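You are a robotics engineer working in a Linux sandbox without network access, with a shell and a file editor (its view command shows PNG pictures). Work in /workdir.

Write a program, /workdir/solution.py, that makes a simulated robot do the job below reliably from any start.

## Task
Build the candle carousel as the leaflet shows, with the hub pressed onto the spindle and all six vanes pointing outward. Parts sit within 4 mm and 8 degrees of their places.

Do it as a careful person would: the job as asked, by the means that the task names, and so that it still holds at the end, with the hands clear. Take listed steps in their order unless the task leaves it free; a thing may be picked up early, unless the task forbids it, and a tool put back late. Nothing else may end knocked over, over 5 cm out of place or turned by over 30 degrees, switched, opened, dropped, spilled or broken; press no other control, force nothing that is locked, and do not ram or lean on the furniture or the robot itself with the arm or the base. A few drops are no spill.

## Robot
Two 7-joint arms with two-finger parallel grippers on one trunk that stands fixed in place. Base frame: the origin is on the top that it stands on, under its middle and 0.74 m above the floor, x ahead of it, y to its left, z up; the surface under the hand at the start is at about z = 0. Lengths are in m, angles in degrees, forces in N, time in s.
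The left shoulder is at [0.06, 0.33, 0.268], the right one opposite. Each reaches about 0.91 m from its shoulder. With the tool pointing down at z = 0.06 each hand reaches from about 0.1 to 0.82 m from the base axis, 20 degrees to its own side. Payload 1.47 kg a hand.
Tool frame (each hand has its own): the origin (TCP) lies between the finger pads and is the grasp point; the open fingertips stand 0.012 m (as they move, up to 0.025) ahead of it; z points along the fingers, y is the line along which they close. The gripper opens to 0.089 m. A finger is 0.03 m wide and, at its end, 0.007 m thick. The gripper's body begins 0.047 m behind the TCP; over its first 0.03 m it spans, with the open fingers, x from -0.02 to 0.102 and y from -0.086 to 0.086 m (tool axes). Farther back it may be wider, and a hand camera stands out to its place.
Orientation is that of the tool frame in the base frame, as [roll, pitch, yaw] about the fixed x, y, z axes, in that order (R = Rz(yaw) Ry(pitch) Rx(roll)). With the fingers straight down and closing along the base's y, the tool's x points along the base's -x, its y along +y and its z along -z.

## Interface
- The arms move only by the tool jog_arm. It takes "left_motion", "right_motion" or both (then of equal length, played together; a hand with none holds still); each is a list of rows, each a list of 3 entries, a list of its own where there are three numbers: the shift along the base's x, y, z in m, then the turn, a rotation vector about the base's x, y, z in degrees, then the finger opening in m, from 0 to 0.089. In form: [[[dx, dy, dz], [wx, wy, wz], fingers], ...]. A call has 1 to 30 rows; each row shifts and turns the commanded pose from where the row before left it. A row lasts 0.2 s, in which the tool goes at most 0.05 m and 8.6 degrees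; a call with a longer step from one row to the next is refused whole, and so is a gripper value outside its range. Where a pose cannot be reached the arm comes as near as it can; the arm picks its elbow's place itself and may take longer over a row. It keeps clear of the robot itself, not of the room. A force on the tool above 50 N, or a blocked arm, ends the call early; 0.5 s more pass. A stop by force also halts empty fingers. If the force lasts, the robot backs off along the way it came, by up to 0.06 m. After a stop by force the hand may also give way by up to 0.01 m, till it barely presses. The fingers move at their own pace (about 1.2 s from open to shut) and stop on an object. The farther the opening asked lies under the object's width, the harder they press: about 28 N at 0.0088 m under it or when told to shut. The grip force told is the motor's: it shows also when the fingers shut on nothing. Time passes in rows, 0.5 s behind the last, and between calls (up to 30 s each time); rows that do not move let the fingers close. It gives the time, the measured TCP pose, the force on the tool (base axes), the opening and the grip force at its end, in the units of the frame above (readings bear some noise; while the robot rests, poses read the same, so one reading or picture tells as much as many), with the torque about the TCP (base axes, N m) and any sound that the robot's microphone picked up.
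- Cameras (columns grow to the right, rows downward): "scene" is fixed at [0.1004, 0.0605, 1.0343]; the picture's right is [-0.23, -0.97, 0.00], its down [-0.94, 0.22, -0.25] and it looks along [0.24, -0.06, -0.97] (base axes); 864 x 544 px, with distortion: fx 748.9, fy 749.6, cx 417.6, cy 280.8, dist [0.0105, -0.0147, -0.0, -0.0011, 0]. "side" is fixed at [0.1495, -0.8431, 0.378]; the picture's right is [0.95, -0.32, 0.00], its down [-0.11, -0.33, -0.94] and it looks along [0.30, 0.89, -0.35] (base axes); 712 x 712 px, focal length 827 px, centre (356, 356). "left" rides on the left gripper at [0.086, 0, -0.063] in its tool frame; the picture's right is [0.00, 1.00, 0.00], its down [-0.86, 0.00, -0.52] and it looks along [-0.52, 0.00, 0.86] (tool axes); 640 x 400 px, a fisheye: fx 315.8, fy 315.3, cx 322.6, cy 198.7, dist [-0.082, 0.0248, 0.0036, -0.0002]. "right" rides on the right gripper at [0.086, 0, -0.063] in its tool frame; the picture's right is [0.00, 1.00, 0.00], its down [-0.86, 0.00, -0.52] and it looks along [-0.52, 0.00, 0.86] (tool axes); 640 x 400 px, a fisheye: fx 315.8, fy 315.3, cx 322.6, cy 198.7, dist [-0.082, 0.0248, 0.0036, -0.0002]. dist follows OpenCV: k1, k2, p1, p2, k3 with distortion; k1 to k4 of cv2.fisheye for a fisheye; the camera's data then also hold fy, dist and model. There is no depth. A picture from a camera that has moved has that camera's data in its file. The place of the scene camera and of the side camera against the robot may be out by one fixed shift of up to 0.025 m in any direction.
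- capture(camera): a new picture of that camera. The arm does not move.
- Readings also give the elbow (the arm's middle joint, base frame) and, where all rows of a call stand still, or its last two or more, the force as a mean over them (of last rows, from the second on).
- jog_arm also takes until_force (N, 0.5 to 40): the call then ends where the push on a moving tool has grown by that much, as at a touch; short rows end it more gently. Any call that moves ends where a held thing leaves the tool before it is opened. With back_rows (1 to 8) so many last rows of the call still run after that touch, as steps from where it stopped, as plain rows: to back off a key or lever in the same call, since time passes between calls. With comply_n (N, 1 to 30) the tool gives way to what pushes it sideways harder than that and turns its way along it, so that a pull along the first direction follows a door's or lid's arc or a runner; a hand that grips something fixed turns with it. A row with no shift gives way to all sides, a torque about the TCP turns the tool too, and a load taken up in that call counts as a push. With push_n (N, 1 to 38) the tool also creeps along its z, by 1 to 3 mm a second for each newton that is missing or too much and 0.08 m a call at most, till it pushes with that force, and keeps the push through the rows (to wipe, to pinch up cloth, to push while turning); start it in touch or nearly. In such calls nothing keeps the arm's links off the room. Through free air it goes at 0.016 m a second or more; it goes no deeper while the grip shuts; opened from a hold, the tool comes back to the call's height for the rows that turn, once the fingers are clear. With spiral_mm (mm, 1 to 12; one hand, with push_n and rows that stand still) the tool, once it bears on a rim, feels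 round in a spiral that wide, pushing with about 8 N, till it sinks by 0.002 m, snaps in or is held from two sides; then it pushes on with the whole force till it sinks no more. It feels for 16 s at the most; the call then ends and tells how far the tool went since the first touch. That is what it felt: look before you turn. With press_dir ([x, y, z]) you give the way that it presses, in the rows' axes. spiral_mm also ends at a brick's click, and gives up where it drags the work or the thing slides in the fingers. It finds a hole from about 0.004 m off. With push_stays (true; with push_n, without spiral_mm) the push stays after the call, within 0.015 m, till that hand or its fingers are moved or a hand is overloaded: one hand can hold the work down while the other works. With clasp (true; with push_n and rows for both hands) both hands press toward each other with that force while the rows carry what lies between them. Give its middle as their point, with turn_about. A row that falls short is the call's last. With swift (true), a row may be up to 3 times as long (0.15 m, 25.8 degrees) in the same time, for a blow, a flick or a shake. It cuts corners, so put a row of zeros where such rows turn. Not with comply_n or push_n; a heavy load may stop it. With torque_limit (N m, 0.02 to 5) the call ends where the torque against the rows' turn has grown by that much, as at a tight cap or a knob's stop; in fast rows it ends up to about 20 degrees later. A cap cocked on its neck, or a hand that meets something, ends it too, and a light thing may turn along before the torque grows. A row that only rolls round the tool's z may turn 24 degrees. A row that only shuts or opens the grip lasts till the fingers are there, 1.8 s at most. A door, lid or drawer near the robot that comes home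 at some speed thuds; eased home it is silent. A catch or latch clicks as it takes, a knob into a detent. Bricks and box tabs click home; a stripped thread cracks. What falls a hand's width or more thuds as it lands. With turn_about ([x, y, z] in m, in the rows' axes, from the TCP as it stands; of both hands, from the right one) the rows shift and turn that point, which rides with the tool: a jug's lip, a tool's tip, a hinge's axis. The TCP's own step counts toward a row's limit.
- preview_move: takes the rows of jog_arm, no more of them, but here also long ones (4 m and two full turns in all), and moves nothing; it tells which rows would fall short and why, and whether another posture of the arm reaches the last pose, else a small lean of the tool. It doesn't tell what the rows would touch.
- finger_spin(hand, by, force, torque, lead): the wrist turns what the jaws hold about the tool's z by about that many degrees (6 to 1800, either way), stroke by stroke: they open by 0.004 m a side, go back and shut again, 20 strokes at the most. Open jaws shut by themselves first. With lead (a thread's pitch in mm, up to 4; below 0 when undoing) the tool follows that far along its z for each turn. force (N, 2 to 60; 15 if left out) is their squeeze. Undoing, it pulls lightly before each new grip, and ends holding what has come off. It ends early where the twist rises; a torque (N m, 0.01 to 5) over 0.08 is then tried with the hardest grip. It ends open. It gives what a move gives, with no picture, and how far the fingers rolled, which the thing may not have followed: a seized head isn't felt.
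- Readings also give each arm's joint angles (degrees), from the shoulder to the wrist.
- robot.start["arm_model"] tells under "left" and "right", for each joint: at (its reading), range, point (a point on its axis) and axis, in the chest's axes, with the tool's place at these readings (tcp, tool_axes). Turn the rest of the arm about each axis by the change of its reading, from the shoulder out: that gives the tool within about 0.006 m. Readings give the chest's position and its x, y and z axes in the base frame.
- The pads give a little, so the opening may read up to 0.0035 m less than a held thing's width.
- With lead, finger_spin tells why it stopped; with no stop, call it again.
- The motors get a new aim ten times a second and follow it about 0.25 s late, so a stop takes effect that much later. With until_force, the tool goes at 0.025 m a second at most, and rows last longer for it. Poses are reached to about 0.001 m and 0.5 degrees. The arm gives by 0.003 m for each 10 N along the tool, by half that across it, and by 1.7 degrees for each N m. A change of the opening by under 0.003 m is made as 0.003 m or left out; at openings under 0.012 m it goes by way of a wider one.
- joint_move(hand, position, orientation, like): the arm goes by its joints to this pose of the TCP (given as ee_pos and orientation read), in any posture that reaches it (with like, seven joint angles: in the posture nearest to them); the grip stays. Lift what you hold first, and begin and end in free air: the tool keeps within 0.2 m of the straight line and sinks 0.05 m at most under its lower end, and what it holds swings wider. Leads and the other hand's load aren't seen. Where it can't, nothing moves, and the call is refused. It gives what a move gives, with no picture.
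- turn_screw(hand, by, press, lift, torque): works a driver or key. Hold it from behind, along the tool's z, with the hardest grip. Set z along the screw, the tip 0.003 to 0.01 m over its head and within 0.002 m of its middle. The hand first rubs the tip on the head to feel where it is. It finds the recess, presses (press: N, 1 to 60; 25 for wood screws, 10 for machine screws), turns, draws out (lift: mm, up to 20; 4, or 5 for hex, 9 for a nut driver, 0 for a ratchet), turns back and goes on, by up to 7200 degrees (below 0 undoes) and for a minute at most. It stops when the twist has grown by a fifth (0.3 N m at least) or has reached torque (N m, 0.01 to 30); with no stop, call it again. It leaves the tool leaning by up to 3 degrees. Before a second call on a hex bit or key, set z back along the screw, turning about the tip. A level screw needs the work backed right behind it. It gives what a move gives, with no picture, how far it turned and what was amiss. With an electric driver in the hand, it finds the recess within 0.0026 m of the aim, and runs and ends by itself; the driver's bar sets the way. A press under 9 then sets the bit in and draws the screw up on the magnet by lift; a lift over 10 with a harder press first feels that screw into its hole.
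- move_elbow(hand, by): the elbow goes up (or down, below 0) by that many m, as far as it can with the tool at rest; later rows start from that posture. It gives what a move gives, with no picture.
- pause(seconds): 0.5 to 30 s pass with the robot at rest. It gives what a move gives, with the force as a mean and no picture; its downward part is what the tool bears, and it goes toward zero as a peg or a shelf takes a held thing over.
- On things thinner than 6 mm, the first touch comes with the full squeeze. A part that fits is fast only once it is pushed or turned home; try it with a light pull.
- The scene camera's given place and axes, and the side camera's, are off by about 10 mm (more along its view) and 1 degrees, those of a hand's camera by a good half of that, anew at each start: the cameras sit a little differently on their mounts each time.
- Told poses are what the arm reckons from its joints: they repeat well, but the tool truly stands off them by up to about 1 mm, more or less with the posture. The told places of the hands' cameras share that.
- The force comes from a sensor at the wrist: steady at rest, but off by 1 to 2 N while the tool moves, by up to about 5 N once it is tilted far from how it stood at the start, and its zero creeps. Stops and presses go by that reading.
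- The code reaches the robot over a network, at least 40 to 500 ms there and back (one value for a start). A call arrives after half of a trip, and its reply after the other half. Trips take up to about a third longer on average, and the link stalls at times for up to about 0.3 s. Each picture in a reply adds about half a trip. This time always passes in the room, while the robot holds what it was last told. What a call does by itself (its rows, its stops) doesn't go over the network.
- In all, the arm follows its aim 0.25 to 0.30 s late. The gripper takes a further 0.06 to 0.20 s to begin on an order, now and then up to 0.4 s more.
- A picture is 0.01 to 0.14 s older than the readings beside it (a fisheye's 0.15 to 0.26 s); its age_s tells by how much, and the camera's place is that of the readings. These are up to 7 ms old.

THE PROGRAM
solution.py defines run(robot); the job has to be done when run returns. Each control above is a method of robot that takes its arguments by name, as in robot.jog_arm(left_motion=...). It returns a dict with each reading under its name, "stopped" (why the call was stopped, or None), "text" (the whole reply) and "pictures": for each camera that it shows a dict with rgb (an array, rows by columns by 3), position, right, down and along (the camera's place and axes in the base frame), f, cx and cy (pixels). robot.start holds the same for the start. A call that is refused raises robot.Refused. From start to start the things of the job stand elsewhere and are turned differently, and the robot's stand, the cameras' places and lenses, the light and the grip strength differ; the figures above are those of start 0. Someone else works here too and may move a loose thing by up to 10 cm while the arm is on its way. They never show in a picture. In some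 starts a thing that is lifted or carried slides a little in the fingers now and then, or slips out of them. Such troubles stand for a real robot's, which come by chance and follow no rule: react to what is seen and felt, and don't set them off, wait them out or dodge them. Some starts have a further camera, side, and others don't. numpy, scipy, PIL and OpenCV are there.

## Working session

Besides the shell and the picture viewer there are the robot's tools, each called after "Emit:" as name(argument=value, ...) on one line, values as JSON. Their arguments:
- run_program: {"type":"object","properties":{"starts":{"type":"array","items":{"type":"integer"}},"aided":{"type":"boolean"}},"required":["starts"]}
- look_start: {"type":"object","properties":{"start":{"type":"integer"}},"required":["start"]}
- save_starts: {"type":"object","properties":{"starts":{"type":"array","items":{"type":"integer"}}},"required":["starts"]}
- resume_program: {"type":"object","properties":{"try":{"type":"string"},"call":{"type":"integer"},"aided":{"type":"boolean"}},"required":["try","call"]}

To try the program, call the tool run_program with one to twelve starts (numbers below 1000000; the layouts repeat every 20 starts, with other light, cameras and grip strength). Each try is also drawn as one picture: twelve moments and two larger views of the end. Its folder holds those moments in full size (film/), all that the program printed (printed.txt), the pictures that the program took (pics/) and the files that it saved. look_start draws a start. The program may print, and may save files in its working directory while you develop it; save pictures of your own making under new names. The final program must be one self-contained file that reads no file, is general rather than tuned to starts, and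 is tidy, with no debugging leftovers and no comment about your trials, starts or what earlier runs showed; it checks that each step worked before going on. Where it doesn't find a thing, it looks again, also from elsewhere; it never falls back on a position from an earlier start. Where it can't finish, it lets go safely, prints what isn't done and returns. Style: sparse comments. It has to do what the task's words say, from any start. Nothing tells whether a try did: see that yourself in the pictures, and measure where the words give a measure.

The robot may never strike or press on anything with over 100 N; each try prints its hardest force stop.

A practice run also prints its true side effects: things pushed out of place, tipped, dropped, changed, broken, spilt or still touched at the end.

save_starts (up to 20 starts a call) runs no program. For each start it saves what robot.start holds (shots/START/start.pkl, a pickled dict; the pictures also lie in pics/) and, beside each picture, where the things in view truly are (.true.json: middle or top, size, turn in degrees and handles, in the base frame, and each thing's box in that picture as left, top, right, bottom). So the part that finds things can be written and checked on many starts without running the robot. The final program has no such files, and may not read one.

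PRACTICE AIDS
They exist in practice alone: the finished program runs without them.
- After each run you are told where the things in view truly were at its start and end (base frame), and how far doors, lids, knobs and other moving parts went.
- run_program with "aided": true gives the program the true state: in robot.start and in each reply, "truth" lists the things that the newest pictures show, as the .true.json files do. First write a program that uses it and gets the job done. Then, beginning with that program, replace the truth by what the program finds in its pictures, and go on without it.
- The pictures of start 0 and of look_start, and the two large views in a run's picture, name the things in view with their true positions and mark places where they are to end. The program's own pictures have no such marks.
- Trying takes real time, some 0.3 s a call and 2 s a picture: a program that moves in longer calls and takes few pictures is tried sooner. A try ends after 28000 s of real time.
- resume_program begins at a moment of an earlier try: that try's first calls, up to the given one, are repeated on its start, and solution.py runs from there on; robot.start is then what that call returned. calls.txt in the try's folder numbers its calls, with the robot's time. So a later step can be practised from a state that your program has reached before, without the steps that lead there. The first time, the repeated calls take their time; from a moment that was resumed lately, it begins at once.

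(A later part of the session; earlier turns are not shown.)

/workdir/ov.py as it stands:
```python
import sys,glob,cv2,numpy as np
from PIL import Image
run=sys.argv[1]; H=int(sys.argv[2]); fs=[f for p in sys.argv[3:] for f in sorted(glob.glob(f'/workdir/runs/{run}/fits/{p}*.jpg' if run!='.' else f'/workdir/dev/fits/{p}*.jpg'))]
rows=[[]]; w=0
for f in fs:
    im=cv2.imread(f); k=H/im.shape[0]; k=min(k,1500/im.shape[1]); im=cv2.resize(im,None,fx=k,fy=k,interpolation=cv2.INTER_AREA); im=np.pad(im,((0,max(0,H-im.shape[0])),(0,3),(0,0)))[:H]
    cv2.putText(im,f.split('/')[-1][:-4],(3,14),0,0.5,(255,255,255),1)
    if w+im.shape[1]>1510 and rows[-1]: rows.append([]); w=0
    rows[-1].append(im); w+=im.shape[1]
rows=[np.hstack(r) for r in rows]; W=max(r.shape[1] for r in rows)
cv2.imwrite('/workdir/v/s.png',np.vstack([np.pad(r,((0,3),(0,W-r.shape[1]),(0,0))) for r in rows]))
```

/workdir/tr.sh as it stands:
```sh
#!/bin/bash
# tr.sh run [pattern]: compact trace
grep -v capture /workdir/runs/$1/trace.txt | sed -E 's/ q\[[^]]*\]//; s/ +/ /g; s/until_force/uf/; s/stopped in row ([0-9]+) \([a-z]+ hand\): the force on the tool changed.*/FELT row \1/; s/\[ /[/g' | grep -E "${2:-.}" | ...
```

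Emit:
run_program(starts=[111,112,113,114,115,116,117,118,119,120], aided=true)

```text
start 111: the program ran to its end; ended at 572 s after 417 calls; force stops 0; side effects: spin hub is still touched; picture: runs/015_start111/film.png
truly, at the start (base frame, m): carousel base middle [0.298, -0.017, 0.02], turned -89.0 degrees; pillar middle [0.44, 0.385, 0.094], turned -90.0 degrees; pillar middle [0.44, 0.335, 0.094], turned -90.0 degrees; beeswax taper middle [0.44, 0.28, 0.044], turned -90.0 degrees; beeswax taper middle [0.44, 0.238, 0.044], turned -90.0 degrees; beeswax taper middle [0.44, 0.196, 0.044], turned -90.0 degrees; beeswax taper middle [0.44, 0.154, 0.044], turned -90.0 degrees; tree spindle middle [0.295, 0.35, 0.114], turned -90.0 degrees; top bridge middle [0.282, 0.245, 0.006], turned 2.0 degrees; vane middle [0.273, -0.206, 0.026], turned -90.0 degrees; vane middle [0.335, -0.206, 0.026], turned -90.0 degrees; vane middle [0.397, -0.206, 0.026], turned -90.0 degrees; vane middle [0.273, -0.348, 0.026], turned -90.0 degrees; vane middle [0.335, -0.348, 0.026], turned -90.0 degrees; vane middle [0.397, -0.348, 0.026], turned -90.0 degrees; vane hub middle [0.14, 0.038, 0.021], turned -95.0 degrees
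truly, at the end (base frame, m): carousel base middle [0.298, -0.017, 0.02], turned -89.0 degrees; pillar middle [0.297, 0.045, 0.096], turned -149.0 degrees; pillar middle [0.3, -0.079, 0.096], turned -149.0 degrees; beeswax taper middle [0.357, -0.074, 0.062], turned 150.0 degrees; beeswax taper middle [0.355, 0.042, 0.062], turned -103.0 degrees; beeswax taper middle [0.242, -0.076, 0.062], turned -149.0 degrees; beeswax taper middle [0.239, 0.04, 0.062], turned -150.0 degrees; tree spindle middle [0.299, -0.017, 0.116], turned -148.0 degrees; top bridge middle [0.299, -0.017, 0.172], turned -89.0 degrees; vane middle [0.273, -0.206, 0.026], turned -90.0 degrees; vane middle [0.335, -0.206, 0.026], turned -90.0 degrees; vane middle [0.397, -0.206, 0.026], turned -90.0 degrees; vane middle [0.273, -0.348, 0.026], turned -90.0 degrees; vane middle [0.335, -0.348, 0.026], turned -90.0 degrees; vane middle [0.397, -0.348, 0.026], turned -90.0 degrees; vane hub middle [0.312, -0.016, 0.25], turned -97.0 degrees
Setback: the hub does not sit right
Setback: the hub does not sit right
Setback: the hub did not go in
RuntimeError: dev stop
calls 417 pics 100 wall 671 cpu 46

start 112: the program ran to its end; ended at 669 s after 432 calls; force stops 0; side effects: none; picture: runs/015_start112/film.png
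truly, at the start (base frame, m): carousel base middle [0.304, -0.016, 0.02], turned -78.0 degrees; pillar middle [0.44, 0.385, 0.094], turned -90.0 degrees; pillar middle [0.44, 0.335, 0.094], turned -90.0 degrees; beeswax taper middle [0.44, 0.28, 0.044], turned -90.0 degrees; beeswax taper middle [0.44, 0.238, 0.044], turned -90.0 degrees; beeswax taper middle [0.44, 0.196, 0.044], turned -90.0 degrees; beeswax taper middle [0.44, 0.154, 0.044], turned -90.0 degrees; tree spindle middle [0.295, 0.35, 0.114], turned -90.0 degrees; top bridge middle [0.304, 0.257, 0.006], turned -14.0 degrees; vane middle [0.273, -0.206, 0.026], turned -90.0 degrees; vane middle [0.335, -0.206, 0.026], turned -90.0 degrees; vane middle [0.397, -0.206, 0.026], turned -90.0 degrees; vane middle [0.273, -0.348, 0.026], turned -90.0 degrees; vane middle [0.335, -0.348, 0.026], turned -90.0 degrees; vane middle [0.397, -0.348, 0.026], turned -90.0 degrees; vane hub middle [0.263, 0.15, 0.021], turned -91.0 degrees
truly, at the end (base frame, m): carousel base middle [0.304, -0.016, 0.02], turned -78.0 degrees; pillar middle [0.316, -0.076, 0.096], turned -151.0 degrees; pillar middle [0.291, 0.045, 0.096], turned -137.0 degrees; beeswax taper middle [0.349, 0.053, 0.062], turned 162.0 degrees; beeswax taper middle [0.372, -0.061, 0.062], turned -168.0 degrees; beeswax taper middle [0.235, 0.029, 0.062], turned -139.0 degrees; beeswax taper middle [0.259, -0.084, 0.062], turned -138.0 degrees; tree spindle middle [0.304, -0.015, 0.116], turned -153.0 degrees; top bridge middle [0.304, -0.015, 0.172], turned -78.0 degrees; vane middle [0.273, -0.206, 0.026], turned -90.0 degrees; vane middle [0.335, -0.206, 0.026], turned -90.0 degrees; vane middle [0.397, -0.206, 0.026], turned -90.0 degrees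; vane middle [0.273, -0.348, 0.026], turned -90.0 degrees; vane middle [0.335, -0.348, 0.026], turned -90.0 degrees; vane middle [0.397, -0.348, 0.026], turned -90.0 degrees; vane hub middle [0.305, -0.014, 0.224], turned -98.0 degrees
Setback: the hub does not sit right
Setback: the hub did not go in
Setback: the hub does not sit right
RuntimeError: dev stop
calls 432 pics 99 wall 722 cpu 46

start 113: the program ran to its end; ended at 361 s after 205 calls; force stops 0; side effects: none; picture: runs/015_start113/film.png
truly, at the start (base frame, m): carousel base middle [0.347, -0.023, 0.02], turned -88.0 degrees; pillar middle [0.44, 0.385, 0.094], turned -90.0 degrees; pillar middle [0.44, 0.335, 0.094], turned -90.0 degrees; beeswax taper middle [0.44, 0.28, 0.044], turned -90.0 degrees; beeswax taper middle [0.44, 0.238, 0.044], turned -90.0 degrees; beeswax taper middle [0.44, 0.196, 0.044], turned -90.0 degrees; beeswax taper middle [0.44, 0.154, 0.044], turned -90.0 degrees; tree spindle middle [0.295, 0.35, 0.114], turned -90.0 degrees; top bridge middle [0.309, 0.16, 0.006], turned 2.0 degrees; vane middle [0.273, -0.206, 0.026], turned -90.0 degrees; vane middle [0.335, -0.206, 0.026], turned -90.0 degrees; vane middle [0.397, -0.206, 0.026], turned -90.0 degrees; vane middle [0.273, -0.348, 0.026], turned -90.0 degrees; vane middle [0.335, -0.348, 0.026], turned -90.0 degrees; vane middle [0.397, -0.348, 0.026], turned -90.0 degrees; vane hub middle [0.178, 0.074, 0.021], turned -65.0 degrees
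truly, at the end (base frame, m): carousel base middle [0.347, -0.023, 0.02], turned -88.0 degrees; pillar middle [0.345, 0.038, 0.096], turned -148.0 degrees; pillar middle [0.349, -0.085, 0.096], turned -148.0 degrees; beeswax taper middle [0.44, 0.28, 0.044], turned -90.0 degrees; beeswax taper middle [0.44, 0.238, 0.044], turned -90.0 degrees; beeswax taper middle [0.44, 0.196, 0.044], turned -90.0 degrees; beeswax taper middle [0.44, 0.154, 0.044], turned -90.0 degrees; tree spindle middle [0.347, -0.024, 0.116], turned -148.0 degrees; top bridge middle [0.347, -0.023, 0.172], turned -88.0 degrees; vane middle [0.273, -0.206, 0.026], turned -90.0 degrees; vane middle [0.335, -0.206, 0.026], turned -90.0 degrees; vane middle [0.397, -0.206, 0.026], turned -90.0 degrees; vane middle [0.273, -0.348, 0.026], turned -90.0 degrees; vane middle [0.335, -0.348, 0.026], turned -90.0 degrees; vane middle [0.397, -0.348, 0.026], turned -90.0 degrees; vane hub middle [0.178, 0.074, 0.021], turned -65.0 degrees
Setback: the bridge is not where it was
Setback: a bridge is not in sight
Setback: a bridge is not in sight
RuntimeError: dev stop
calls 205 pics 54 wall 416 cpu 37

start 114: the program ran to its end; ended at 631 s after 392 calls; force stops 0; side effects: none; picture: runs/015_start114/film.png
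truly, at the start (base frame, m): carousel base middle [0.336, -0.018, 0.02], turned -89.0 degrees; pillar middle [0.44, 0.385, 0.094], turned -90.0 degrees; pillar middle [0.44, 0.335, 0.094], turned -90.0 degrees; beeswax taper middle [0.44, 0.28, 0.044], turned -90.0 degrees; beeswax taper middle [0.44, 0.238, 0.044], turned -90.0 degrees; beeswax taper middle [0.44, 0.196, 0.044], turned -90.0 degrees; beeswax taper middle [0.44, 0.154, 0.044], turned -90.0 degrees; tree spindle middle [0.295, 0.35, 0.114], turned -90.0 degrees; top bridge middle [0.312, 0.181, 0.006], turned 26.0 degrees; vane middle [0.273, -0.206, 0.026], turned -90.0 degrees; vane middle [0.335, -0.206, 0.026], turned -90.0 degrees; vane middle [0.397, -0.206, 0.026], turned -90.0 degrees; vane middle [0.273, -0.348, 0.026], turned -90.0 degrees; vane middle [0.335, -0.348, 0.026], turned -90.0 degrees; vane middle [0.397, -0.348, 0.026], turned -90.0 degrees; vane hub middle [0.189, 0.133, 0.021], turned -95.0 degrees
truly, at the end (base frame, m): carousel base middle [0.336, -0.018, 0.02], turned -89.0 degrees; pillar middle [0.335, 0.043, 0.096], turned -138.0 degrees; pillar middle [0.338, -0.08, 0.096], turned -149.0 degrees; beeswax taper middle [0.396, -0.075, 0.062], turned 152.0 degrees; beeswax taper middle [0.392, 0.041, 0.062], turned -59.0 degrees; beeswax taper middle [0.28, -0.078, 0.062], turned -148.0 degrees; beeswax taper middle [0.291, 0.035, 0.072], turned -138.0 degrees; tree spindle middle [0.337, -0.018, 0.116], turned -148.0 degrees; top bridge middle [0.337, -0.018, 0.172], turned 92.0 degrees; vane middle [0.273, -0.206, 0.026], turned -90.0 degrees; vane middle [0.335, -0.206, 0.026], turned -90.0 degrees; vane middle [0.397, -0.206, 0.026], turned -90.0 degrees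; vane middle [0.273, -0.348, 0.026], turned -90.0 degrees; vane middle [0.335, -0.348, 0.026], turned -90.0 degrees; vane middle [0.397, -0.348, 0.026], turned -90.0 degrees; vane hub middle [0.337, -0.018, 0.224], turned -102.0 degrees
Setback: the hub does not sit right
Setback: the hub is not where it was
Setback: a hub is not in sight
RuntimeError: dev stop
calls 392 pics 91 wall 695 cpu 46

start 115: the program ran to its end; ended at 340 s after 204 calls; force stops 0; side effects: none; picture: runs/015_start115/film.png
truly, at the start (base frame, m): carousel base middle [0.36, -0.018, 0.02], turned -95.0 degrees; pillar middle [0.44, 0.385, 0.094], turned -90.0 degrees; pillar middle [0.44, 0.335, 0.094], turned -90.0 degrees; beeswax taper middle [0.44, 0.28, 0.044], turned -90.0 degrees; beeswax taper middle [0.44, 0.238, 0.044], turned -90.0 degrees; beeswax taper middle [0.44, 0.196, 0.044], turned -90.0 degrees; beeswax taper middle [0.44, 0.154, 0.044], turned -90.0 degrees; tree spindle middle [0.295, 0.35, 0.114], turned -90.0 degrees; top bridge middle [0.234, 0.223, 0.006], turned -18.0 degrees; vane middle [0.273, -0.206, 0.026], turned -90.0 degrees; vane middle [0.335, -0.206, 0.026], turned -90.0 degrees; vane middle [0.397, -0.206, 0.026], turned -90.0 degrees; vane middle [0.273, -0.348, 0.026], turned -90.0 degrees; vane middle [0.335, -0.348, 0.026], turned -90.0 degrees; vane middle [0.397, -0.348, 0.026], turned -90.0 degrees; vane hub middle [0.189, 0.105, 0.021], turned -125.0 degrees
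truly, at the end (base frame, m): carousel base middle [0.36, -0.018, 0.02], turned -95.0 degrees; pillar middle [0.366, 0.043, 0.096], turned -141.0 degrees; pillar middle [0.355, -0.08, 0.096], turned -141.0 degrees; beeswax taper middle [0.44, 0.28, 0.044], turned -90.0 degrees; beeswax taper middle [0.44, 0.238, 0.044], turned -90.0 degrees; beeswax taper middle [0.44, 0.196, 0.044], turned -90.0 degrees; beeswax taper middle [0.44, 0.154, 0.044], turned -90.0 degrees; tree spindle middle [0.361, -0.018, 0.116], turned -140.0 degrees; top bridge middle [0.361, -0.018, 0.172], turned 85.0 degrees; vane middle [0.273, -0.206, 0.026], turned -90.0 degrees; vane middle [0.335, -0.206, 0.026], turned -90.0 degrees; vane middle [0.397, -0.206, 0.026], turned -90.0 degrees; vane middle [0.273, -0.348, 0.026], turned -90.0 degrees; vane middle [0.335, -0.348, 0.026], turned -90.0 degrees; vane middle [0.397, -0.348, 0.026], turned -90.0 degrees; vane hub middle [0.189, 0.105, 0.021], turned -125.0 degrees
Setback: the bridge is not where it was
Setback: a bridge is not in sight
Setback: a bridge is not in sight
RuntimeError: dev stop
calls 204 pics 54 wall 398 cpu 36

start 116: the program ran to its end; ended at 528 s after 369 calls; force stops 0; side effects: none; picture: runs/015_start116/film.png
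truly, at the start (base frame, m): carousel base middle [0.329, -0.017, 0.02], turned -87.0 degrees; pillar middle [0.44, 0.385, 0.094], turned -90.0 degrees; pillar middle [0.44, 0.335, 0.094], turned -90.0 degrees; beeswax taper middle [0.44, 0.28, 0.044], turned -90.0 degrees; beeswax taper middle [0.44, 0.238, 0.044], turned -90.0 degrees; beeswax taper middle [0.44, 0.196, 0.044], turned -90.0 degrees; beeswax taper middle [0.44, 0.154, 0.044], turned -90.0 degrees; tree spindle middle [0.295, 0.35, 0.114], turned -90.0 degrees; top bridge middle [0.285, 0.253, 0.006], turned 4.0 degrees; vane middle [0.273, -0.206, 0.026], turned -90.0 degrees; vane middle [0.335, -0.206, 0.026], turned -90.0 degrees; vane middle [0.397, -0.206, 0.026], turned -90.0 degrees; vane middle [0.273, -0.348, 0.026], turned -90.0 degrees; vane middle [0.335, -0.348, 0.026], turned -90.0 degrees; vane middle [0.397, -0.348, 0.026], turned -90.0 degrees; vane hub middle [0.194, 0.154, 0.021], turned -81.0 degrees
truly, at the end (base frame, m): carousel base middle [0.329, -0.017, 0.02], turned -87.0 degrees; pillar middle [0.327, 0.045, 0.096], turned -148.0 degrees; pillar middle [0.332, -0.079, 0.096], turned -148.0 degrees; beeswax taper middle [0.39, -0.073, 0.062], turned 153.0 degrees; beeswax taper middle [0.274, -0.078, 0.062], turned -132.0 degrees; beeswax taper middle [0.269, 0.038, 0.062], turned -148.0 degrees; beeswax taper middle [0.385, 0.044, 0.062], turned -27.0 degrees; tree spindle middle [0.33, -0.017, 0.116], turned -147.0 degrees; top bridge middle [0.329, -0.017, 0.172], turned -87.0 degrees; vane middle [0.273, -0.206, 0.026], turned -90.0 degrees; vane middle [0.335, -0.206, 0.026], turned -90.0 degrees; vane middle [0.397, -0.206, 0.026], turned -90.0 degrees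; vane middle [0.273, -0.348, 0.026], turned -90.0 degrees; vane middle [0.335, -0.348, 0.026], turned -90.0 degrees; vane middle [0.397, -0.348, 0.026], turned -90.0 degrees; vane hub middle [0.33, -0.016, 0.224], turned -101.0 degrees
Setback: the hub is not where it was
Setback: the hub does not sit right
Setback: the hub does not sit right
RuntimeError: dev stop
calls 369 pics 88 wall 594 cpu 44

start 117: the program ran to its end; ended at 612 s after 420 calls; force stops 0; side effects: spin hub is still touched; picture: runs/015_start117/film.png
truly, at the start (base frame, m): carousel base middle [0.345, -0.003, 0.02], turned -91.0 degrees; pillar middle [0.44, 0.385, 0.094], turned -90.0 degrees; pillar middle [0.44, 0.335, 0.094], turned -90.0 degrees; beeswax taper middle [0.44, 0.28, 0.044], turned -90.0 degrees; beeswax taper middle [0.44, 0.238, 0.044], turned -90.0 degrees; beeswax taper middle [0.44, 0.196, 0.044], turned -90.0 degrees; beeswax taper middle [0.44, 0.154, 0.044], turned -90.0 degrees; tree spindle middle [0.295, 0.35, 0.114], turned -90.0 degrees; top bridge middle [0.211, 0.233, 0.006], turned 4.0 degrees; vane middle [0.273, -0.206, 0.026], turned -90.0 degrees; vane middle [0.335, -0.206, 0.026], turned -90.0 degrees; vane middle [0.397, -0.206, 0.026], turned -90.0 degrees; vane middle [0.273, -0.348, 0.026], turned -90.0 degrees; vane middle [0.335, -0.348, 0.026], turned -90.0 degrees; vane middle [0.397, -0.348, 0.026], turned -90.0 degrees; vane hub middle [0.334, 0.152, 0.021], turned -79.0 degrees
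truly, at the end (base frame, m): carousel base middle [0.345, -0.003, 0.02], turned -91.0 degrees; pillar middle [0.345, -0.065, 0.096], turned -150.0 degrees; pillar middle [0.346, 0.059, 0.096], turned -136.0 degrees; beeswax taper middle [0.404, 0.054, 0.062], turned 150.0 degrees; beeswax taper middle [0.287, -0.06, 0.062], turned -136.0 degrees; beeswax taper middle [0.288, 0.055, 0.062], turned -151.0 degrees; beeswax taper middle [0.403, -0.062, 0.062], turned -30.0 degrees; tree spindle middle [0.345, -0.003, 0.116], turned -150.0 degrees; top bridge middle [0.346, -0.003, 0.172], turned 90.0 degrees; vane middle [0.273, -0.206, 0.026], turned -90.0 degrees; vane middle [0.335, -0.206, 0.026], turned -90.0 degrees; vane middle [0.397, -0.206, 0.026], turned -90.0 degrees; vane middle [0.273, -0.348, 0.026], turned -90.0 degrees; vane middle [0.335, -0.348, 0.026], turned -90.0 degrees; vane middle [0.397, -0.348, 0.026], turned -90.0 degrees; vane hub middle [0.351, -0.003, 0.249], turned -102.0 degrees
Setback: the hub does not sit right
Setback: the hub does not sit right
Setback: the hub did not go in
RuntimeError: dev stop
calls 420 pics 100 wall 694 cpu 46

start 118: the program ran to its end; ended at 552 s after 383 calls; force stops 0; side effects: none; picture: runs/015_start118/film.png
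truly, at the start (base frame, m): carousel base middle [0.314, -0.018, 0.02], turned -78.0 degrees; pillar middle [0.44, 0.385, 0.094], turned -90.0 degrees; pillar middle [0.44, 0.335, 0.094], turned -90.0 degrees; beeswax taper middle [0.44, 0.28, 0.044], turned -90.0 degrees; beeswax taper middle [0.44, 0.238, 0.044], turned -90.0 degrees; beeswax taper middle [0.44, 0.196, 0.044], turned -90.0 degrees; beeswax taper middle [0.44, 0.154, 0.044], turned -90.0 degrees; tree spindle middle [0.295, 0.35, 0.114], turned -90.0 degrees; top bridge middle [0.247, 0.245, 0.006], turned 6.0 degrees; vane middle [0.273, -0.206, 0.026], turned -90.0 degrees; vane middle [0.335, -0.206, 0.026], turned -90.0 degrees; vane middle [0.397, -0.206, 0.026], turned -90.0 degrees; vane middle [0.273, -0.348, 0.026], turned -90.0 degrees; vane middle [0.335, -0.348, 0.026], turned -90.0 degrees; vane middle [0.397, -0.348, 0.026], turned -90.0 degrees; vane hub middle [0.252, 0.154, 0.021], turned -91.0 degrees
truly, at the end (base frame, m): carousel base middle [0.314, -0.018, 0.02], turned -78.0 degrees; pillar middle [0.327, -0.078, 0.096], turned -153.0 degrees; pillar middle [0.301, 0.043, 0.096], turned -137.0 degrees; beeswax taper middle [0.245, 0.026, 0.062], turned 177.0 degrees; beeswax taper middle [0.383, -0.063, 0.062], turned 177.0 degrees; beeswax taper middle [0.269, -0.087, 0.062], turned -138.0 degrees; beeswax taper middle [0.358, 0.051, 0.062], turned -17.0 degrees; tree spindle middle [0.314, -0.018, 0.116], turned -152.0 degrees; top bridge middle [0.314, -0.018, 0.172], turned -77.0 degrees; vane middle [0.273, -0.206, 0.026], turned -90.0 degrees; vane middle [0.335, -0.206, 0.026], turned -90.0 degrees; vane middle [0.397, -0.206, 0.026], turned -90.0 degrees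; vane middle [0.273, -0.348, 0.026], turned -90.0 degrees; vane middle [0.335, -0.348, 0.026], turned -90.0 degrees; vane middle [0.397, -0.348, 0.026], turned -90.0 degrees; vane hub middle [0.315, -0.017, 0.224], turned -99.0 degrees
Setback: the hub does not sit right
Setback: the hub does not sit right
Setback: the hub does not sit right
RuntimeError: dev stop
calls 383 pics 90 wall 645 cpu 44

start 119: the program ran to its end; ended at 604 s after 430 calls; force stops 0; side effects: none; picture: runs/015_start119/film.png
truly, at the start (base frame, m): carousel base middle [0.372, -0.017, 0.02], turned -94.0 degrees; pillar middle [0.44, 0.385, 0.094], turned -90.0 degrees; pillar middle [0.44, 0.335, 0.094], turned -90.0 degrees; beeswax taper middle [0.44, 0.28, 0.044], turned -90.0 degrees; beeswax taper middle [0.44, 0.238, 0.044], turned -90.0 degrees; beeswax taper middle [0.44, 0.196, 0.044], turned -90.0 degrees; beeswax taper middle [0.44, 0.154, 0.044], turned -90.0 degrees; tree spindle middle [0.295, 0.35, 0.114], turned -90.0 degrees; top bridge middle [0.29, 0.209, 0.006], turned -21.0 degrees; vane middle [0.273, -0.206, 0.026], turned -90.0 degrees; vane middle [0.335, -0.206, 0.026], turned -90.0 degrees; vane middle [0.397, -0.206, 0.026], turned -90.0 degrees; vane middle [0.273, -0.348, 0.026], turned -90.0 degrees; vane middle [0.335, -0.348, 0.026], turned -90.0 degrees; vane middle [0.397, -0.348, 0.026], turned -90.0 degrees; vane hub middle [0.188, 0.109, 0.021], turned -114.0 degrees
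truly, at the end (base frame, m): carousel base middle [0.372, -0.017, 0.02], turned -94.0 degrees; pillar middle [0.377, 0.045, 0.096], turned -139.0 degrees; pillar middle [0.368, -0.079, 0.096], turned -139.0 degrees; beeswax taper middle [0.319, 0.045, 0.062], turned -139.0 degrees; beeswax taper middle [0.435, 0.037, 0.062], turned -34.0 degrees; beeswax taper middle [0.31, -0.071, 0.062], turned -155.0 degrees; beeswax taper middle [0.426, -0.079, 0.062], turned -33.0 degrees; tree spindle middle [0.373, -0.016, 0.116], turned -138.0 degrees; top bridge middle [0.373, -0.016, 0.172], turned -94.0 degrees; vane middle [0.273, -0.206, 0.026], turned -90.0 degrees; vane middle [0.335, -0.206, 0.026], turned -90.0 degrees; vane middle [0.397, -0.206, 0.026], turned -90.0 degrees; vane middle [0.273, -0.348, 0.026], turned -90.0 degrees; vane middle [0.335, -0.348, 0.026], turned -90.0 degrees; vane middle [0.397, -0.348, 0.026], turned -90.0 degrees; vane hub middle [0.374, -0.016, 0.224], turned -164.0 degrees
Setback: the hub does not sit right
Setback: the hub did not go in
Setback: the hub does not sit right
RuntimeError: dev stop
calls 430 pics 99 wall 701 cpu 46

start 120: the program ran to its end; ended at 663 s after 433 calls; force stops 0; side effects: spin hub is still touched; picture: runs/015_start120/film.png
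truly, at the start (base frame, m): carousel base middle [0.386, -0.025, 0.02], turned -96.0 degrees; pillar middle [0.44, 0.385, 0.094], turned -90.0 degrees; pillar middle [0.44, 0.335, 0.094], turned -90.0 degrees; beeswax taper middle [0.44, 0.28, 0.044], turned -90.0 degrees; beeswax taper middle [0.44, 0.238, 0.044], turned -90.0 degrees; beeswax taper middle [0.44, 0.196, 0.044], turned -90.0 degrees; beeswax taper middle [0.44, 0.154, 0.044], turned -90.0 degrees; tree spindle middle [0.295, 0.35, 0.114], turned -90.0 degrees; top bridge middle [0.236, 0.236, 0.006], turned -31.0 degrees; vane middle [0.273, -0.206, 0.026], turned -90.0 degrees; vane middle [0.335, -0.206, 0.026], turned -90.0 degrees; vane middle [0.397, -0.206, 0.026], turned -90.0 degrees; vane middle [0.273, -0.348, 0.026], turned -90.0 degrees; vane middle [0.335, -0.348, 0.026], turned -90.0 degrees; vane middle [0.397, -0.348, 0.026], turned -90.0 degrees; vane hub middle [0.177, 0.053, 0.021], turned -120.0 degrees
truly, at the end (base frame, m): carousel base middle [0.386, -0.025, 0.02], turned -96.0 degrees; pillar middle [0.393, 0.037, 0.096], turned -141.0 degrees; pillar middle [0.379, -0.087, 0.096], turned -142.0 degrees; beeswax taper middle [0.334, 0.04, 0.062], turned 159.0 degrees; beeswax taper middle [0.438, -0.088, 0.062], turned -112.0 degrees; beeswax taper middle [0.322, -0.076, 0.062], turned -157.0 degrees; beeswax taper middle [0.45, 0.027, 0.062], turned -36.0 degrees; tree spindle middle [0.386, -0.025, 0.116], turned -141.0 degrees; top bridge middle [0.386, -0.025, 0.172], turned 84.0 degrees; vane middle [0.273, -0.206, 0.026], turned -90.0 degrees; vane middle [0.335, -0.206, 0.026], turned -90.0 degrees; vane middle [0.397, -0.206, 0.026], turned -90.0 degrees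; vane middle [0.273, -0.348, 0.026], turned -90.0 degrees; vane middle [0.335, -0.348, 0.026], turned -90.0 degrees; vane middle [0.397, -0.348, 0.026], turned -90.0 degrees; vane hub middle [0.392, -0.021, 0.249], turned -107.0 degrees
Setback: the hub does not sit right
Setback: the hub does not sit right
Setback: the hub did not go in
RuntimeError: dev stop
calls 433 pics 99 wall 738 cpu 46
```

```bash
cd /workdir && for r in 111 112 116; do W=150 ./tr.sh 015_start$r "result hub|^ hub:|inserted hub|Setback" | head -9; echo; done; for r in 113 115; do W=150 ./tr.sh 015_start$r "bridge:|inserted bridge|Setback" | tail -8; done; python3 dev/slides.py $(cd runs; ls -d 015*) | cut -c1-420
```

```text
 hub: score 0.88 n 102 x [-0.27 -0.42 -0.13 -0.01 0.14 -0.01] [140.13 39.33 -0.13] yaw 24.5 lean [-0.01 0.14] TRUE[0.2 1.3 -0.6] yaw -95.0 tilt 0
 hub: score 0.89 n 93 x [-0.37 0.14 -0.31 0.09 0.35 -0.11] [139.76 39.46 -0.31] yaw 24.4 lean [0.09 0.35] TRUE[-0.1 1.4 -0.8] yaw -95.0 tilt 0
 inserted hub 0 0 [0.66 -1.11 -0.24 -0.04 0.28 -0.09] [-1.1 -0.1 7.5] TRUE[0.2 0.7 -0.7] yaw -97.0 tilt 0
 hub: score 0.83 n 96 x [0.2 2.28 -0.44 -0.14 1.19 -0.04] [299.29 -16.07 202.59] yaw 22.8 lean [-0.14 1.19] TRUE[0.7 1. -0.9] yaw -97.0 tilt 0
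 result hub [1.49 -0.32 -0.44 -0.22 1.18 -8.04]
Setback: the hub does not sit right
 hub: score 0.79 n 188 x [-0.69 -0.15 -0.31 -0.15 -0.06 0.13] [298.6 -16.21 202.28] yaw 23.0 lean [-0.29 1.13] TRUE[0. 0.9 -1.2] yaw -97.0 tilt 0
 hub: score 0.75 n 87 x [0.05 0.43 0.38 0.01 -0.2 0.28] [298.65 -15.78 202.97] yaw 23.2 lean [-0.14 0.98] TRUE[0. 1.3 -0.5] yaw -97.0 tilt 0
 hub: score 0.63 n 66 x [-0.33 -0.06 0.5 0.09 -0.39 -0.12] [298.32 -15.85 203.09] yaw 23.1 lean [-0.05 0.79] TRUE[-0.4 1.2 -0.4] yaw -97.0 tilt 0

 hub: score 0.91 n 105 x [-1.14 0.12 -0.65 0.1 0.02 -0.05] [262.32 150.92 -0.65] yaw 29.2 lean [0.1 0.02] TRUE[-0.7 0.9 -1.1] yaw -91.0 tilt 0
 hub: score 0.77 n 81 x [-0.11 -0.1 -0.98 0. -0.02 0.02] [262.21 150.82 -0.98] yaw 29.3 lean [0. -0.02] TRUE[-0.8 0.8 -1.5] yaw -91.0 tilt 0
 inserted hub 0 0 [0.37 0.93 -0.84 0.07 0.1 0.07] [-0.2 -0.1 5.7] TRUE[-0.2 0.6 -1.4] yaw -98.0 tilt 0
 hub: score 0.82 n 95 x [0.04 0.5 -0.23 -0.78 0.23 0.04] [304.82 -13.84 202.68] yaw 22.4 lean [-0.78 0.23] TRUE[-0.1 1.4 -0.8] yaw -98.0 tilt 0
 result hub [1.15 1.2 -0.23 -0.81 0.1 -19.52]
Setback: the hub does not sit right
 hub: score 0.84 n 199 x [0.23 -1.02 0.57 -0.1 -0.06 -0.04] [305.04 -14.86 203.25] yaw 22.3 lean [-0.88 0.17] TRUE[0.1 0.5 -0.3] yaw -98.0 tilt 0
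 hub: score 0.84 n 97 x [-0.14 0.41 0.79 0.12 0.16 0.04] [304.9 -14.44 203.47] yaw 22.4 lean [-0.67 0.39] TRUE[0. 0.8 -0. ] yaw -98.0 tilt 0
 hub: score 0.62 n 65 x [0.43 -0.19 1.02 0.19 0.12 0.26] [305.33 -14.64 203.7 ] yaw 22.6 lean [-0.59 0.35] TRUE[0.5 0.6 0.2] yaw -98.0 tilt 0

 hub: score 0.03 n 3 x [0.74 -0.61 -0.01 0. 0. 2.68] [194.64 154.35 -0.01] yaw 41.8 lean [0. 0.] TRUE[-56.4 25.3 -0.5] yaw -91.0 tilt 0
Setback: the hub is not where it was
 hub: score 0.90 n 105 x [-0.18 -0.18 -0.24 0.03 0. -0.19] [250.62 129.54 -0.24] yaw 29.1 lean [0.03 0. ] TRUE[-0.4 0.5 -0.7] yaw -91.0 tilt 0
 hub: score 0.77 n 80 x [0.3 -0.47 -0.53 -0. -0.15 0.1 ] [250.92 129.07 -0.53] yaw 29.2 lean [-0. -0.15] TRUE[-0.1 0.1 -1. ] yaw -91.0 tilt 0
 inserted hub 0 0 [0.35 0.57 -0.5 0.22 -0.32 -0.03] [-0.5 -0.2 6.7] TRUE[-0.3 -0. -1.1] yaw -101.0 tilt 1
 hub: score 0.76 n 89 x [0.56 0.49 0.19 -0.24 0.23 -0.04] [329.39 -15.44 203.1 ] yaw 19.2 lean [-0.24 0.23] TRUE[-0.5 0.6 -0.4] yaw -101.0 tilt 0
 result hub [0.6 0.89 0.19 -0.26 0.21 -13.33]
Setback: the hub does not sit right
 hub: score 0.88 n 210 x [0.33 -0.59 0.66 -0.21 0.01 -0.04] [329.72 -16.03 203.76] yaw 19.1 lean [-0.45 0.25] TRUE[-0.2 0.1 0.3] yaw -101.0 tilt 0

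 held bridge: score 0.90 n 86 x [0. 0.03 -0.21 -0.05 0.33 0.02] TRUE[0.5 0.7 -0.3] yaw -88.0 tilt 0
 slid bridge: score 0.89 n 85 x [0.22 0.05 -0.5 -0.06 0.45 0.03] TRUE[0.5 1. -0.1] yaw -88.0 tilt 0
 inserted bridge 0 0 [0.5 0.87 45.3 -0.13 0.33 0.11] [0.3 0.3 -0.4] TRUE[-0.1 1. -0.7] yaw -88.0 tilt 1
 inserted bridge 0 0 [1.45 1.51 -0.2 0.19 -0.16 0.12] [-0.7 -0.4 8.4] TRUE[0.2 1.3 -0.4] yaw -88.0 tilt 0
 bridge: score 0.40 n 33 x [-1.2 1.09 -1.69 1.33 -0.17 -0.29] [347.98 -19.56 164.21] yaw -88.1 lean [1.32 -0.17] TRUE[1. 3.3 -1.8] yaw -88.0 tilt 0
Setback: the bridge is not where it was
Setback: a bridge is not in sight
Setback: a bridge is not in sight
 held bridge: score 0.86 n 74 x [-0.03 0.05 -0.22 -0.07 0.1 0.14] TRUE[0.3 -0.8 0.1] yaw 84.0 tilt 0
 slid bridge: score 0.86 n 74 x [0.14 0.06 -0.41 -0.08 0.18 0.14] TRUE[0.3 -0.6 0.2] yaw 84.0 tilt 0
 inserted bridge 0 0 [-0.41 0.68 45.29 -0.34 -0.01 0.29] [-0.2 -0.3 -0.3] TRUE[0.1 -0.5 0.5] yaw 85.0 tilt 0
 inserted bridge 0 0 [0.38 1.29 0.19 0.04 -0.25 -0.31] [-0.9 -1.4 9.4] TRUE[-0.2 -0.2 0.1] yaw 84.0 tilt 0
 bridge: score 0.44 n 35 x [0.31 1.58 1.58 -1.55 0.28 0.23] [361.13 -16.63 167.57] yaw -95.3 lean [-1.55 0.27] TRUE[0.2 1.5 1.6] yaw 85.0 tilt 0
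Setback: the bridge is not where it was
Setback: a bridge is not in sight
Setback: a bridge is not in sight
015_start111 11 carries 
015_start112 11 carries 
015_start113 4 carries 
015_start114 10 carries #171 taper [-3. -0. -5.] tilt 3>6 uf | #178 taper [-11.   0.  -8.] tilt 8>23 uf
015_start115 4 carries 
015_start116 10 carries #254 MOVED vane hub [ 57. -25.   0.]
015_start117 11 carries 
015_start118 11 carries 
015_start119 11 carries #135 bridge [2. 0. 2.] tilt 0>3
015_start120 11 carries 
```

```bash
cd /workdir && W=165 ./tr.sh 015_start114 "taper|hub|Setback" | grep -v "found\|held hub\|slid hub" | tail -52 | head -44
```

```text
 slid taper: score 0.65 n 13 x [-0.04 -0.02 -2.11 -0.09 -0.71 0.02] TRUE[-1.2 0.8 -1.7] yaw -151.0 tilt 8
 inserted taper -1.2 0 [1.88 -0.04 -0.28 0.07 -0.15 0.03] [1.7 0.8 3.3] TRUE[-10.8 0.2 -13.1] yaw -149.0 tilt 23
 taper: score 0.55 n 23 x [0.33 0.74 -1.26 3.56 3.09 0. ] [278.57 38.94 20.87] yaw -58.2 lean [3.56 3.13] TRUE[-9.3 1.5 -11.3] yaw -138.0 tilt 23
 result taper [2.35 0.76 -1.26 3.57 3.09 0.03]
 plan taper left cost 0.64 [439.24 280.27 63.83] yaw 120.0 lean [-8.75 -5.05] [395.74 -74.15 82.07] yaw 1.8 lean [-0.31 10.03]
 taper: score 0.91 n 40 x [-0.65 1.91 0.01 0. -0.03 0. ] [438.64 282.08 4.01] yaw -0.0 lean [0. -0.03] TRUE[-1.4 2.1 0. ] yaw -90.0 tilt 0
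 taper: score 0.95 n 35 x [0.83 -1.83 0.09 -0.04 0.15 0. ] [439.48 280.25 4.09] yaw -0.0 lean [-0.04 0.15] TRUE[-0.4 0.3 0.1] yaw -90.0 tilt 0
 held taper: score 0.90 n 26 x [-0.25 -0.01 0.32 0.41 -0.07 -0.1 ] TRUE[0. 0.5 0.1] yaw 152.0 tilt 1
 slid taper: score 0.97 n 29 x [-3.26 -0.07 1.48 0.42 2.71 -0.12] TRUE[-2.2 0.5 -0.6] yaw 152.0 tilt 1
 held taper: score 0.72 n 21 x [-0.43 -0.12 0.17 0.39 -0.15 -0.09] TRUE[-1. 1.1 0.4] yaw 151.0 tilt 0
 slid taper: score 0.84 n 26 x [-3.51 -0.13 3.35 0.5 1.46 -0.13] TRUE[-4. 1.1 -2.2] yaw 151.0 tilt 0
 inserted taper 0 0 [0.28 -0.43 0.06 0.05 -0.12 0.27] [-0.2 0.7 0.6] TRUE[-0.1 0.6 0.2] yaw 152.0 tilt 1
 taper: score 0.83 n 35 x [-0.17 -0.18 -1.11 0.21 -1.37 0. ] [395.87 -74.56 21.05] yaw -118.1 lean [0.19 -1.42] TRUE[-1.1 0.3 -1. ] yaw 152.0 tilt 0
 result taper [0.22 -0.57 -1.11 0.21 -1.37 -0.01]
 plan taper left cost 0.64 [439.64 196.57 63.87] yaw -120.0 lean [8.7 -5.07] [279.67 -77.3 82.06] yaw -178.4 lean [0.27 -10.05]
 taper: score 0.95 n 42 x [0.12 -0.78 0.31 -0.14 -0.03 0. ] [439.83 195.83 4.31] yaw 0.0 lean [-0.14 -0.03] TRUE[-0.2 -0.1 0.3] yaw -90.0 tilt 0
 taper: score 0.95 n 36 x [0.07 0.71 0.07 -0.1 -0.05 0. ] [439.9 196.54 4.07] yaw 0.0 lean [-0.1 -0.05] TRUE[-0.1 0.6 0.1] yaw -90.0 tilt 0
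 held taper: score 0.79 n 23 x [-0.43 0.04 -0.15 0.09 -0.12 -0.02] TRUE[0.8 0.5 0.2] yaw -148.0 tilt 1
 slid taper: score 0.79 n 26 x [-1.35 -0.13 0.8 -0.06 0.22 0.01] TRUE[1.7 0.4 -0.6] yaw -148.0 tilt 1
 held taper: score 0.83 n 24 x [-0.5 -0.01 0.03 0.07 -0.14 -0.02] TRUE[1. 0.1 -0.2] yaw -148.0 tilt 1
 slid taper: score 0.88 n 28 x [-2.33 -0.14 1.25 -0. 1.07 -0. ] TRUE[2.6 0.1 -1.1] yaw -148.0 tilt 1
 inserted taper 0 0 [0.53 -0.32 -0.31 -0.11 0.11 0.03] [-0.4 0.6 0.5] TRUE[0.9 0.1 -0.6] yaw -149.0 tilt 1
 taper: score 0.83 n 35 x [-0.02 0.01 -0.79 0.15 0.06 0. ] [279.69 -78.04 20.96] yaw -58.2 lean [0.07 0.15] TRUE[-0.2 -0.1 -1. ] yaw -148.0 tilt 0
 result taper [0.39 -0.42 -0.79 0.15 0.06 -0. ]
 plan taper left cost 0.30 [439.44 238.34 63.9 ] yaw -30.0 lean [4.9 8.58] [391.65 42.02 81.42] yaw 1.8 lean [-0.39 10.08]
 taper: score 0.91 n 40 x [1. 0.15 -0.16 0.07 0.02 0. ] [440.52 238.39 3.84] yaw 0.0 lean [0.07 0.02] TRUE[0.5 0.3 -0.2] yaw -90.0 tilt 0
 taper: score 0.92 n 35 x [-1.41 0.5 -0.06 0.04 -0.02 0. ] [439.11 238.89 3.94] yaw -0.0 lean [0.04 -0.02] TRUE[-0.9 0.9 -0.1] yaw -90.0 tilt 0
 held taper: score 0.88 n 28 x [-0.08 -0.03 0.59 0.13 -0.06 -0.03] TRUE[-0.8 0.5 -0.3] yaw -58.0 tilt 0
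 slid taper: score 0.91 n 31 x [-2.66 -0.11 1.79 0.13 2.17 -0.04] TRUE[-2.8 0.5 -1. ] yaw -58.0 tilt 0
 inserted taper 0 0 [0.09 -0.27 -0.75 -0.16 -0.29 -0.02] [-0.1 0.3 0.3] TRUE[-0.8 0.2 -0.2] yaw -59.0 tilt 3
 taper: score 0.83 n 35 x [-0.15 0.54 -1.98 -0.08 -1.13 0. ] [393.28 41.54 20.57] yaw 31.7 lean [-0.14 -1.1 ] TRUE[0.5 0.6 -1.4] yaw -59.0 tilt 0
 result taper [0.26 0.1 -1.98 -0.08 -1.13 -0. ]
 plan hub right cost 0.16 [188.55 131.85 24.21] yaw 144.9 lean [0.05 0.1 ] [336.93 -18.09 227.63] yaw 138.4 lean [-0.05 0.03]
 plan hub right cost 0.16 [188.55 131.85 24.21] yaw 24.9 lean [0.05 0.1 ] [336.93 -18.09 227.63] yaw 18.4 lean [-0.05 0.03]
 hub: score 0.86 n 101 x [0.76 1.32 -0.01 -0.04 0.09 0.25] [189.27 133.19 -0.01] yaw 25.1 lean [-0.04 0.09] TRUE[0.3 0.2 -0.5] yaw -95.0 tilt 0
 hub: score 0.82 n 86 x [-0.45 -0.14 0.04 -0.06 0.2 -0.22] [188.82 133.05 0.04] yaw 24.9 lean [-0.06 0.2 ] TRUE[-0.1 0.1 -0.5] yaw -95.0 tilt 0
 inserted hub 0 0 [0.74 0.72 -0.25 0.12 0.01 -0.25] [0.2 -0.3 6.9] TRUE[0.7 1. -0.8] yaw -102.0 tilt 0
 hub: score 0.79 n 93 x [-0.16 -0.12 0.38 -0.25 0.48 -0.02] [337.55 -17.05 203.35] yaw 17.9 lean [-0.25 0.48] TRUE[0.7 1. -0.1] yaw -102.0 tilt 0
 result hub [1.47 1.49 0.38 -0.3 0.45 -13.63]
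Setback: the hub does not sit right
 hub: score 0.84 n 198 x [-0.2 -0.63 0.29 -0.15 -0.05 0.09] [337.35 -17.69 203.64] yaw 18.0 lean [-0.4 0.43] TRUE[0.5 0.5 0.1] yaw -102.0 tilt 0
 plan hub left cost 4.71 [337.53 -17.52 227.64] yaw -102.0 lean [-0.4 0.43] [336.19 -18.5 227.37] yaw -101.6 lean [-0. 0.02]
 hub: score 0.83 n 95 x [-0.43 0.02 0.06 0.05 -0.05 0.3 ] [336.92 -17.66 203.41] yaw 18.3 lean [-0.2 0.43] TRUE[0.1 0.4 -0.1] yaw -102.0 tilt 0
 hub: score 0.67 n 70 x [0.34 0.36 0.15 -0.02 -0.1 -0.04] [337.26 -17.3 203.5 ] yaw 18.2 lean [-0.27 0.38] TRUE[0.4 0.8 0. ] yaw -102.0 tilt 0
```

```bash
cd /workdir && W=165 ./tr.sh 015_start114 | grep -A34 -m1 "plan taper" | grep -v "base:\| 2r " ; python3 ov.py 015_start114 300 16[0-9]_held 16[0-9]_slid 17[0-9]_held 17[0-9]_slid 18[0-3]_taper; cp v/s.png v/s1.png; python3 ov.py 015_start113 260 1[3-9][0-9]_bridge; python3 - <<'E'
import cv2,numpy as np
a,b=cv2.imread('/workdir/v/s1.png'),cv2.imread('/workdir/v/s.png'); W=max(a.shape[1],b.shape[1])
cv2.imwrite('/workdir/v/s.png',np.vstack([np.pad(i,((0,0),(0,W-i.shape[1]),(0,0))) for i in (a,b)]))
E
```

```text
 plan taper left cost 0.60 [439.78 154.62 63.93] yaw -120.0 lean [8.58 -4.95] [276.19 37.71 81.99] yaw -178.4 lean [0.29 -9.99]
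 #152 t273 jog l 14r p[439.4 154.3 118.9] o[180. 10.2 -119.9] F[-0.3 0.4 0.3] gap 31.6/0 e0.56 
 taper: score 0.95 n 42 x [-0.2 -0.84 0.31 -0.11 -0.01 0. ] [439.53 153.7 4.31] yaw 0.0 lean [-0.11 -0.01] TRUE[-0.5 -0.2 0.3] yaw -90.0 tilt 0
 #155 t278 jog l 9r {'uf': 8} p[440.1 153.9 63.5] o[179.8 9.8 -119.9] F[-0.1 0.5 0.4] gap 31.6/0 e0.55 
 taper: score 0.95 n 36 x [0.32 0.7 0.03 -0.08 -0.01 0. ] [439.85 154.4 4.03] yaw 0.0 lean [-0.08 -0.01] TRUE[-0.2 0.5 0. ] yaw -90.0 tilt 0
 #157 t280 jog l 1r p[440. 153.7 63.6] o[179.8 9.8 -119.9] F[-0.1 0.3 0.7] gap 13.6/4 e0.55 
 #158 t281 jog l 4r p[440.1 153.3 94.2] o[179.8 9.8 -119.9] F[-0.1 0.1 0.2] gap 13.6/5 e0.56 
 #160 t286 jog l 15r p[275.8 38.1 258.4] o[180. 9.9 -178.4] F[-0.1 0.1 0.2] gap 13.6/5 e0.55 
 held taper: score 0.69 n 20 x [-0.17 0.04 -0.19 0.11 0.02 -0.03] TRUE[-0.2 0.8 0.1] yaw -148.0 tilt 0
 slid taper: score 0.70 n 26 x [-1. -0.09 3.52 0.13 -1.57 -0.02] TRUE[1.8 0.7 -3.4] yaw -148.0 tilt 0
 #162 t289 jog l 9r p[274.2 37.2 119.8] o[179.8 8.4 -178.3] F[-0.2 0.2 -0.1] gap 13.6/5 e0.56 
 held taper: score 0.82 n 27 x [0.06 0.01 -0.33 0.01 0.09 -0.01] TRUE[2.2 0.5 -3.5] yaw -148.0 tilt 1
 slid taper: score 0.84 n 26 x [0.14 -0.06 -2.66 -0.18 1.55 0.05] TRUE[1.2 0.4 -1.2] yaw -148.0 tilt 1
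 #166 t294 jog l 15r {'uf': 4} p[274.9 37.7 98.8] o[179.5 8.1 -178.4] F[-0.3 -0.1 -0.1] gap 13.6/4 e0.56 FELT row 7
 inserted taper 0 0 [0.3 -0.06 14.03 0.22 0.15 -0.12] [-0.3 -0.1 -0.1] TRUE[1.8 1.1 -3.5] yaw -150.0 tilt 3
 held taper: score 0.62 n 15 x [-0.21 0.06 -0.47 0.06 -0.01 -0.02] TRUE[2.1 0.8 -3.4] yaw -150.0 tilt 3
 slid taper: score 0.77 n 20 x [-0.83 0.02 -7.38 -0.04 0.99 0.01] TRUE[1.3 0.7 3.5] yaw -150.0 tilt 3
 #171 t300 jog l 15r {'uf': 4} p[275. 38.2 92.5] o[180. 9.2 -178.3] F[-0.2 -0.1 0. ] gap 13.6/5 e0.56 FELT row 7
 inserted taper 0 0 [0.46 0.08 14.92 -0.17 -0.03 -0.07] [-0.2 -0.1 0. ] TRUE[-0.3 0.1 -2.8] yaw -151.0 tilt 6
 held taper: score 0.65 n 13 x [-0.09 -0.08 -0.17 0.16 -0.03 -0.03] TRUE[-0.4 0.5 -2.8] yaw -151.0 tilt 6
 slid taper: score 0.80 n 16 x [-1.7 -0. -1.33 0.22 1.36 -0.06] TRUE[0.6 0.6 -1.5] yaw -151.0 tilt 6
 #176 t307 jog l 15r {'uf': 4} p[276.5 38.5 90.8] o[179.9 9.1 -178.3] F[0. 0.2 0.2] gap 13.6/4 e0.56 FELT row 7
```

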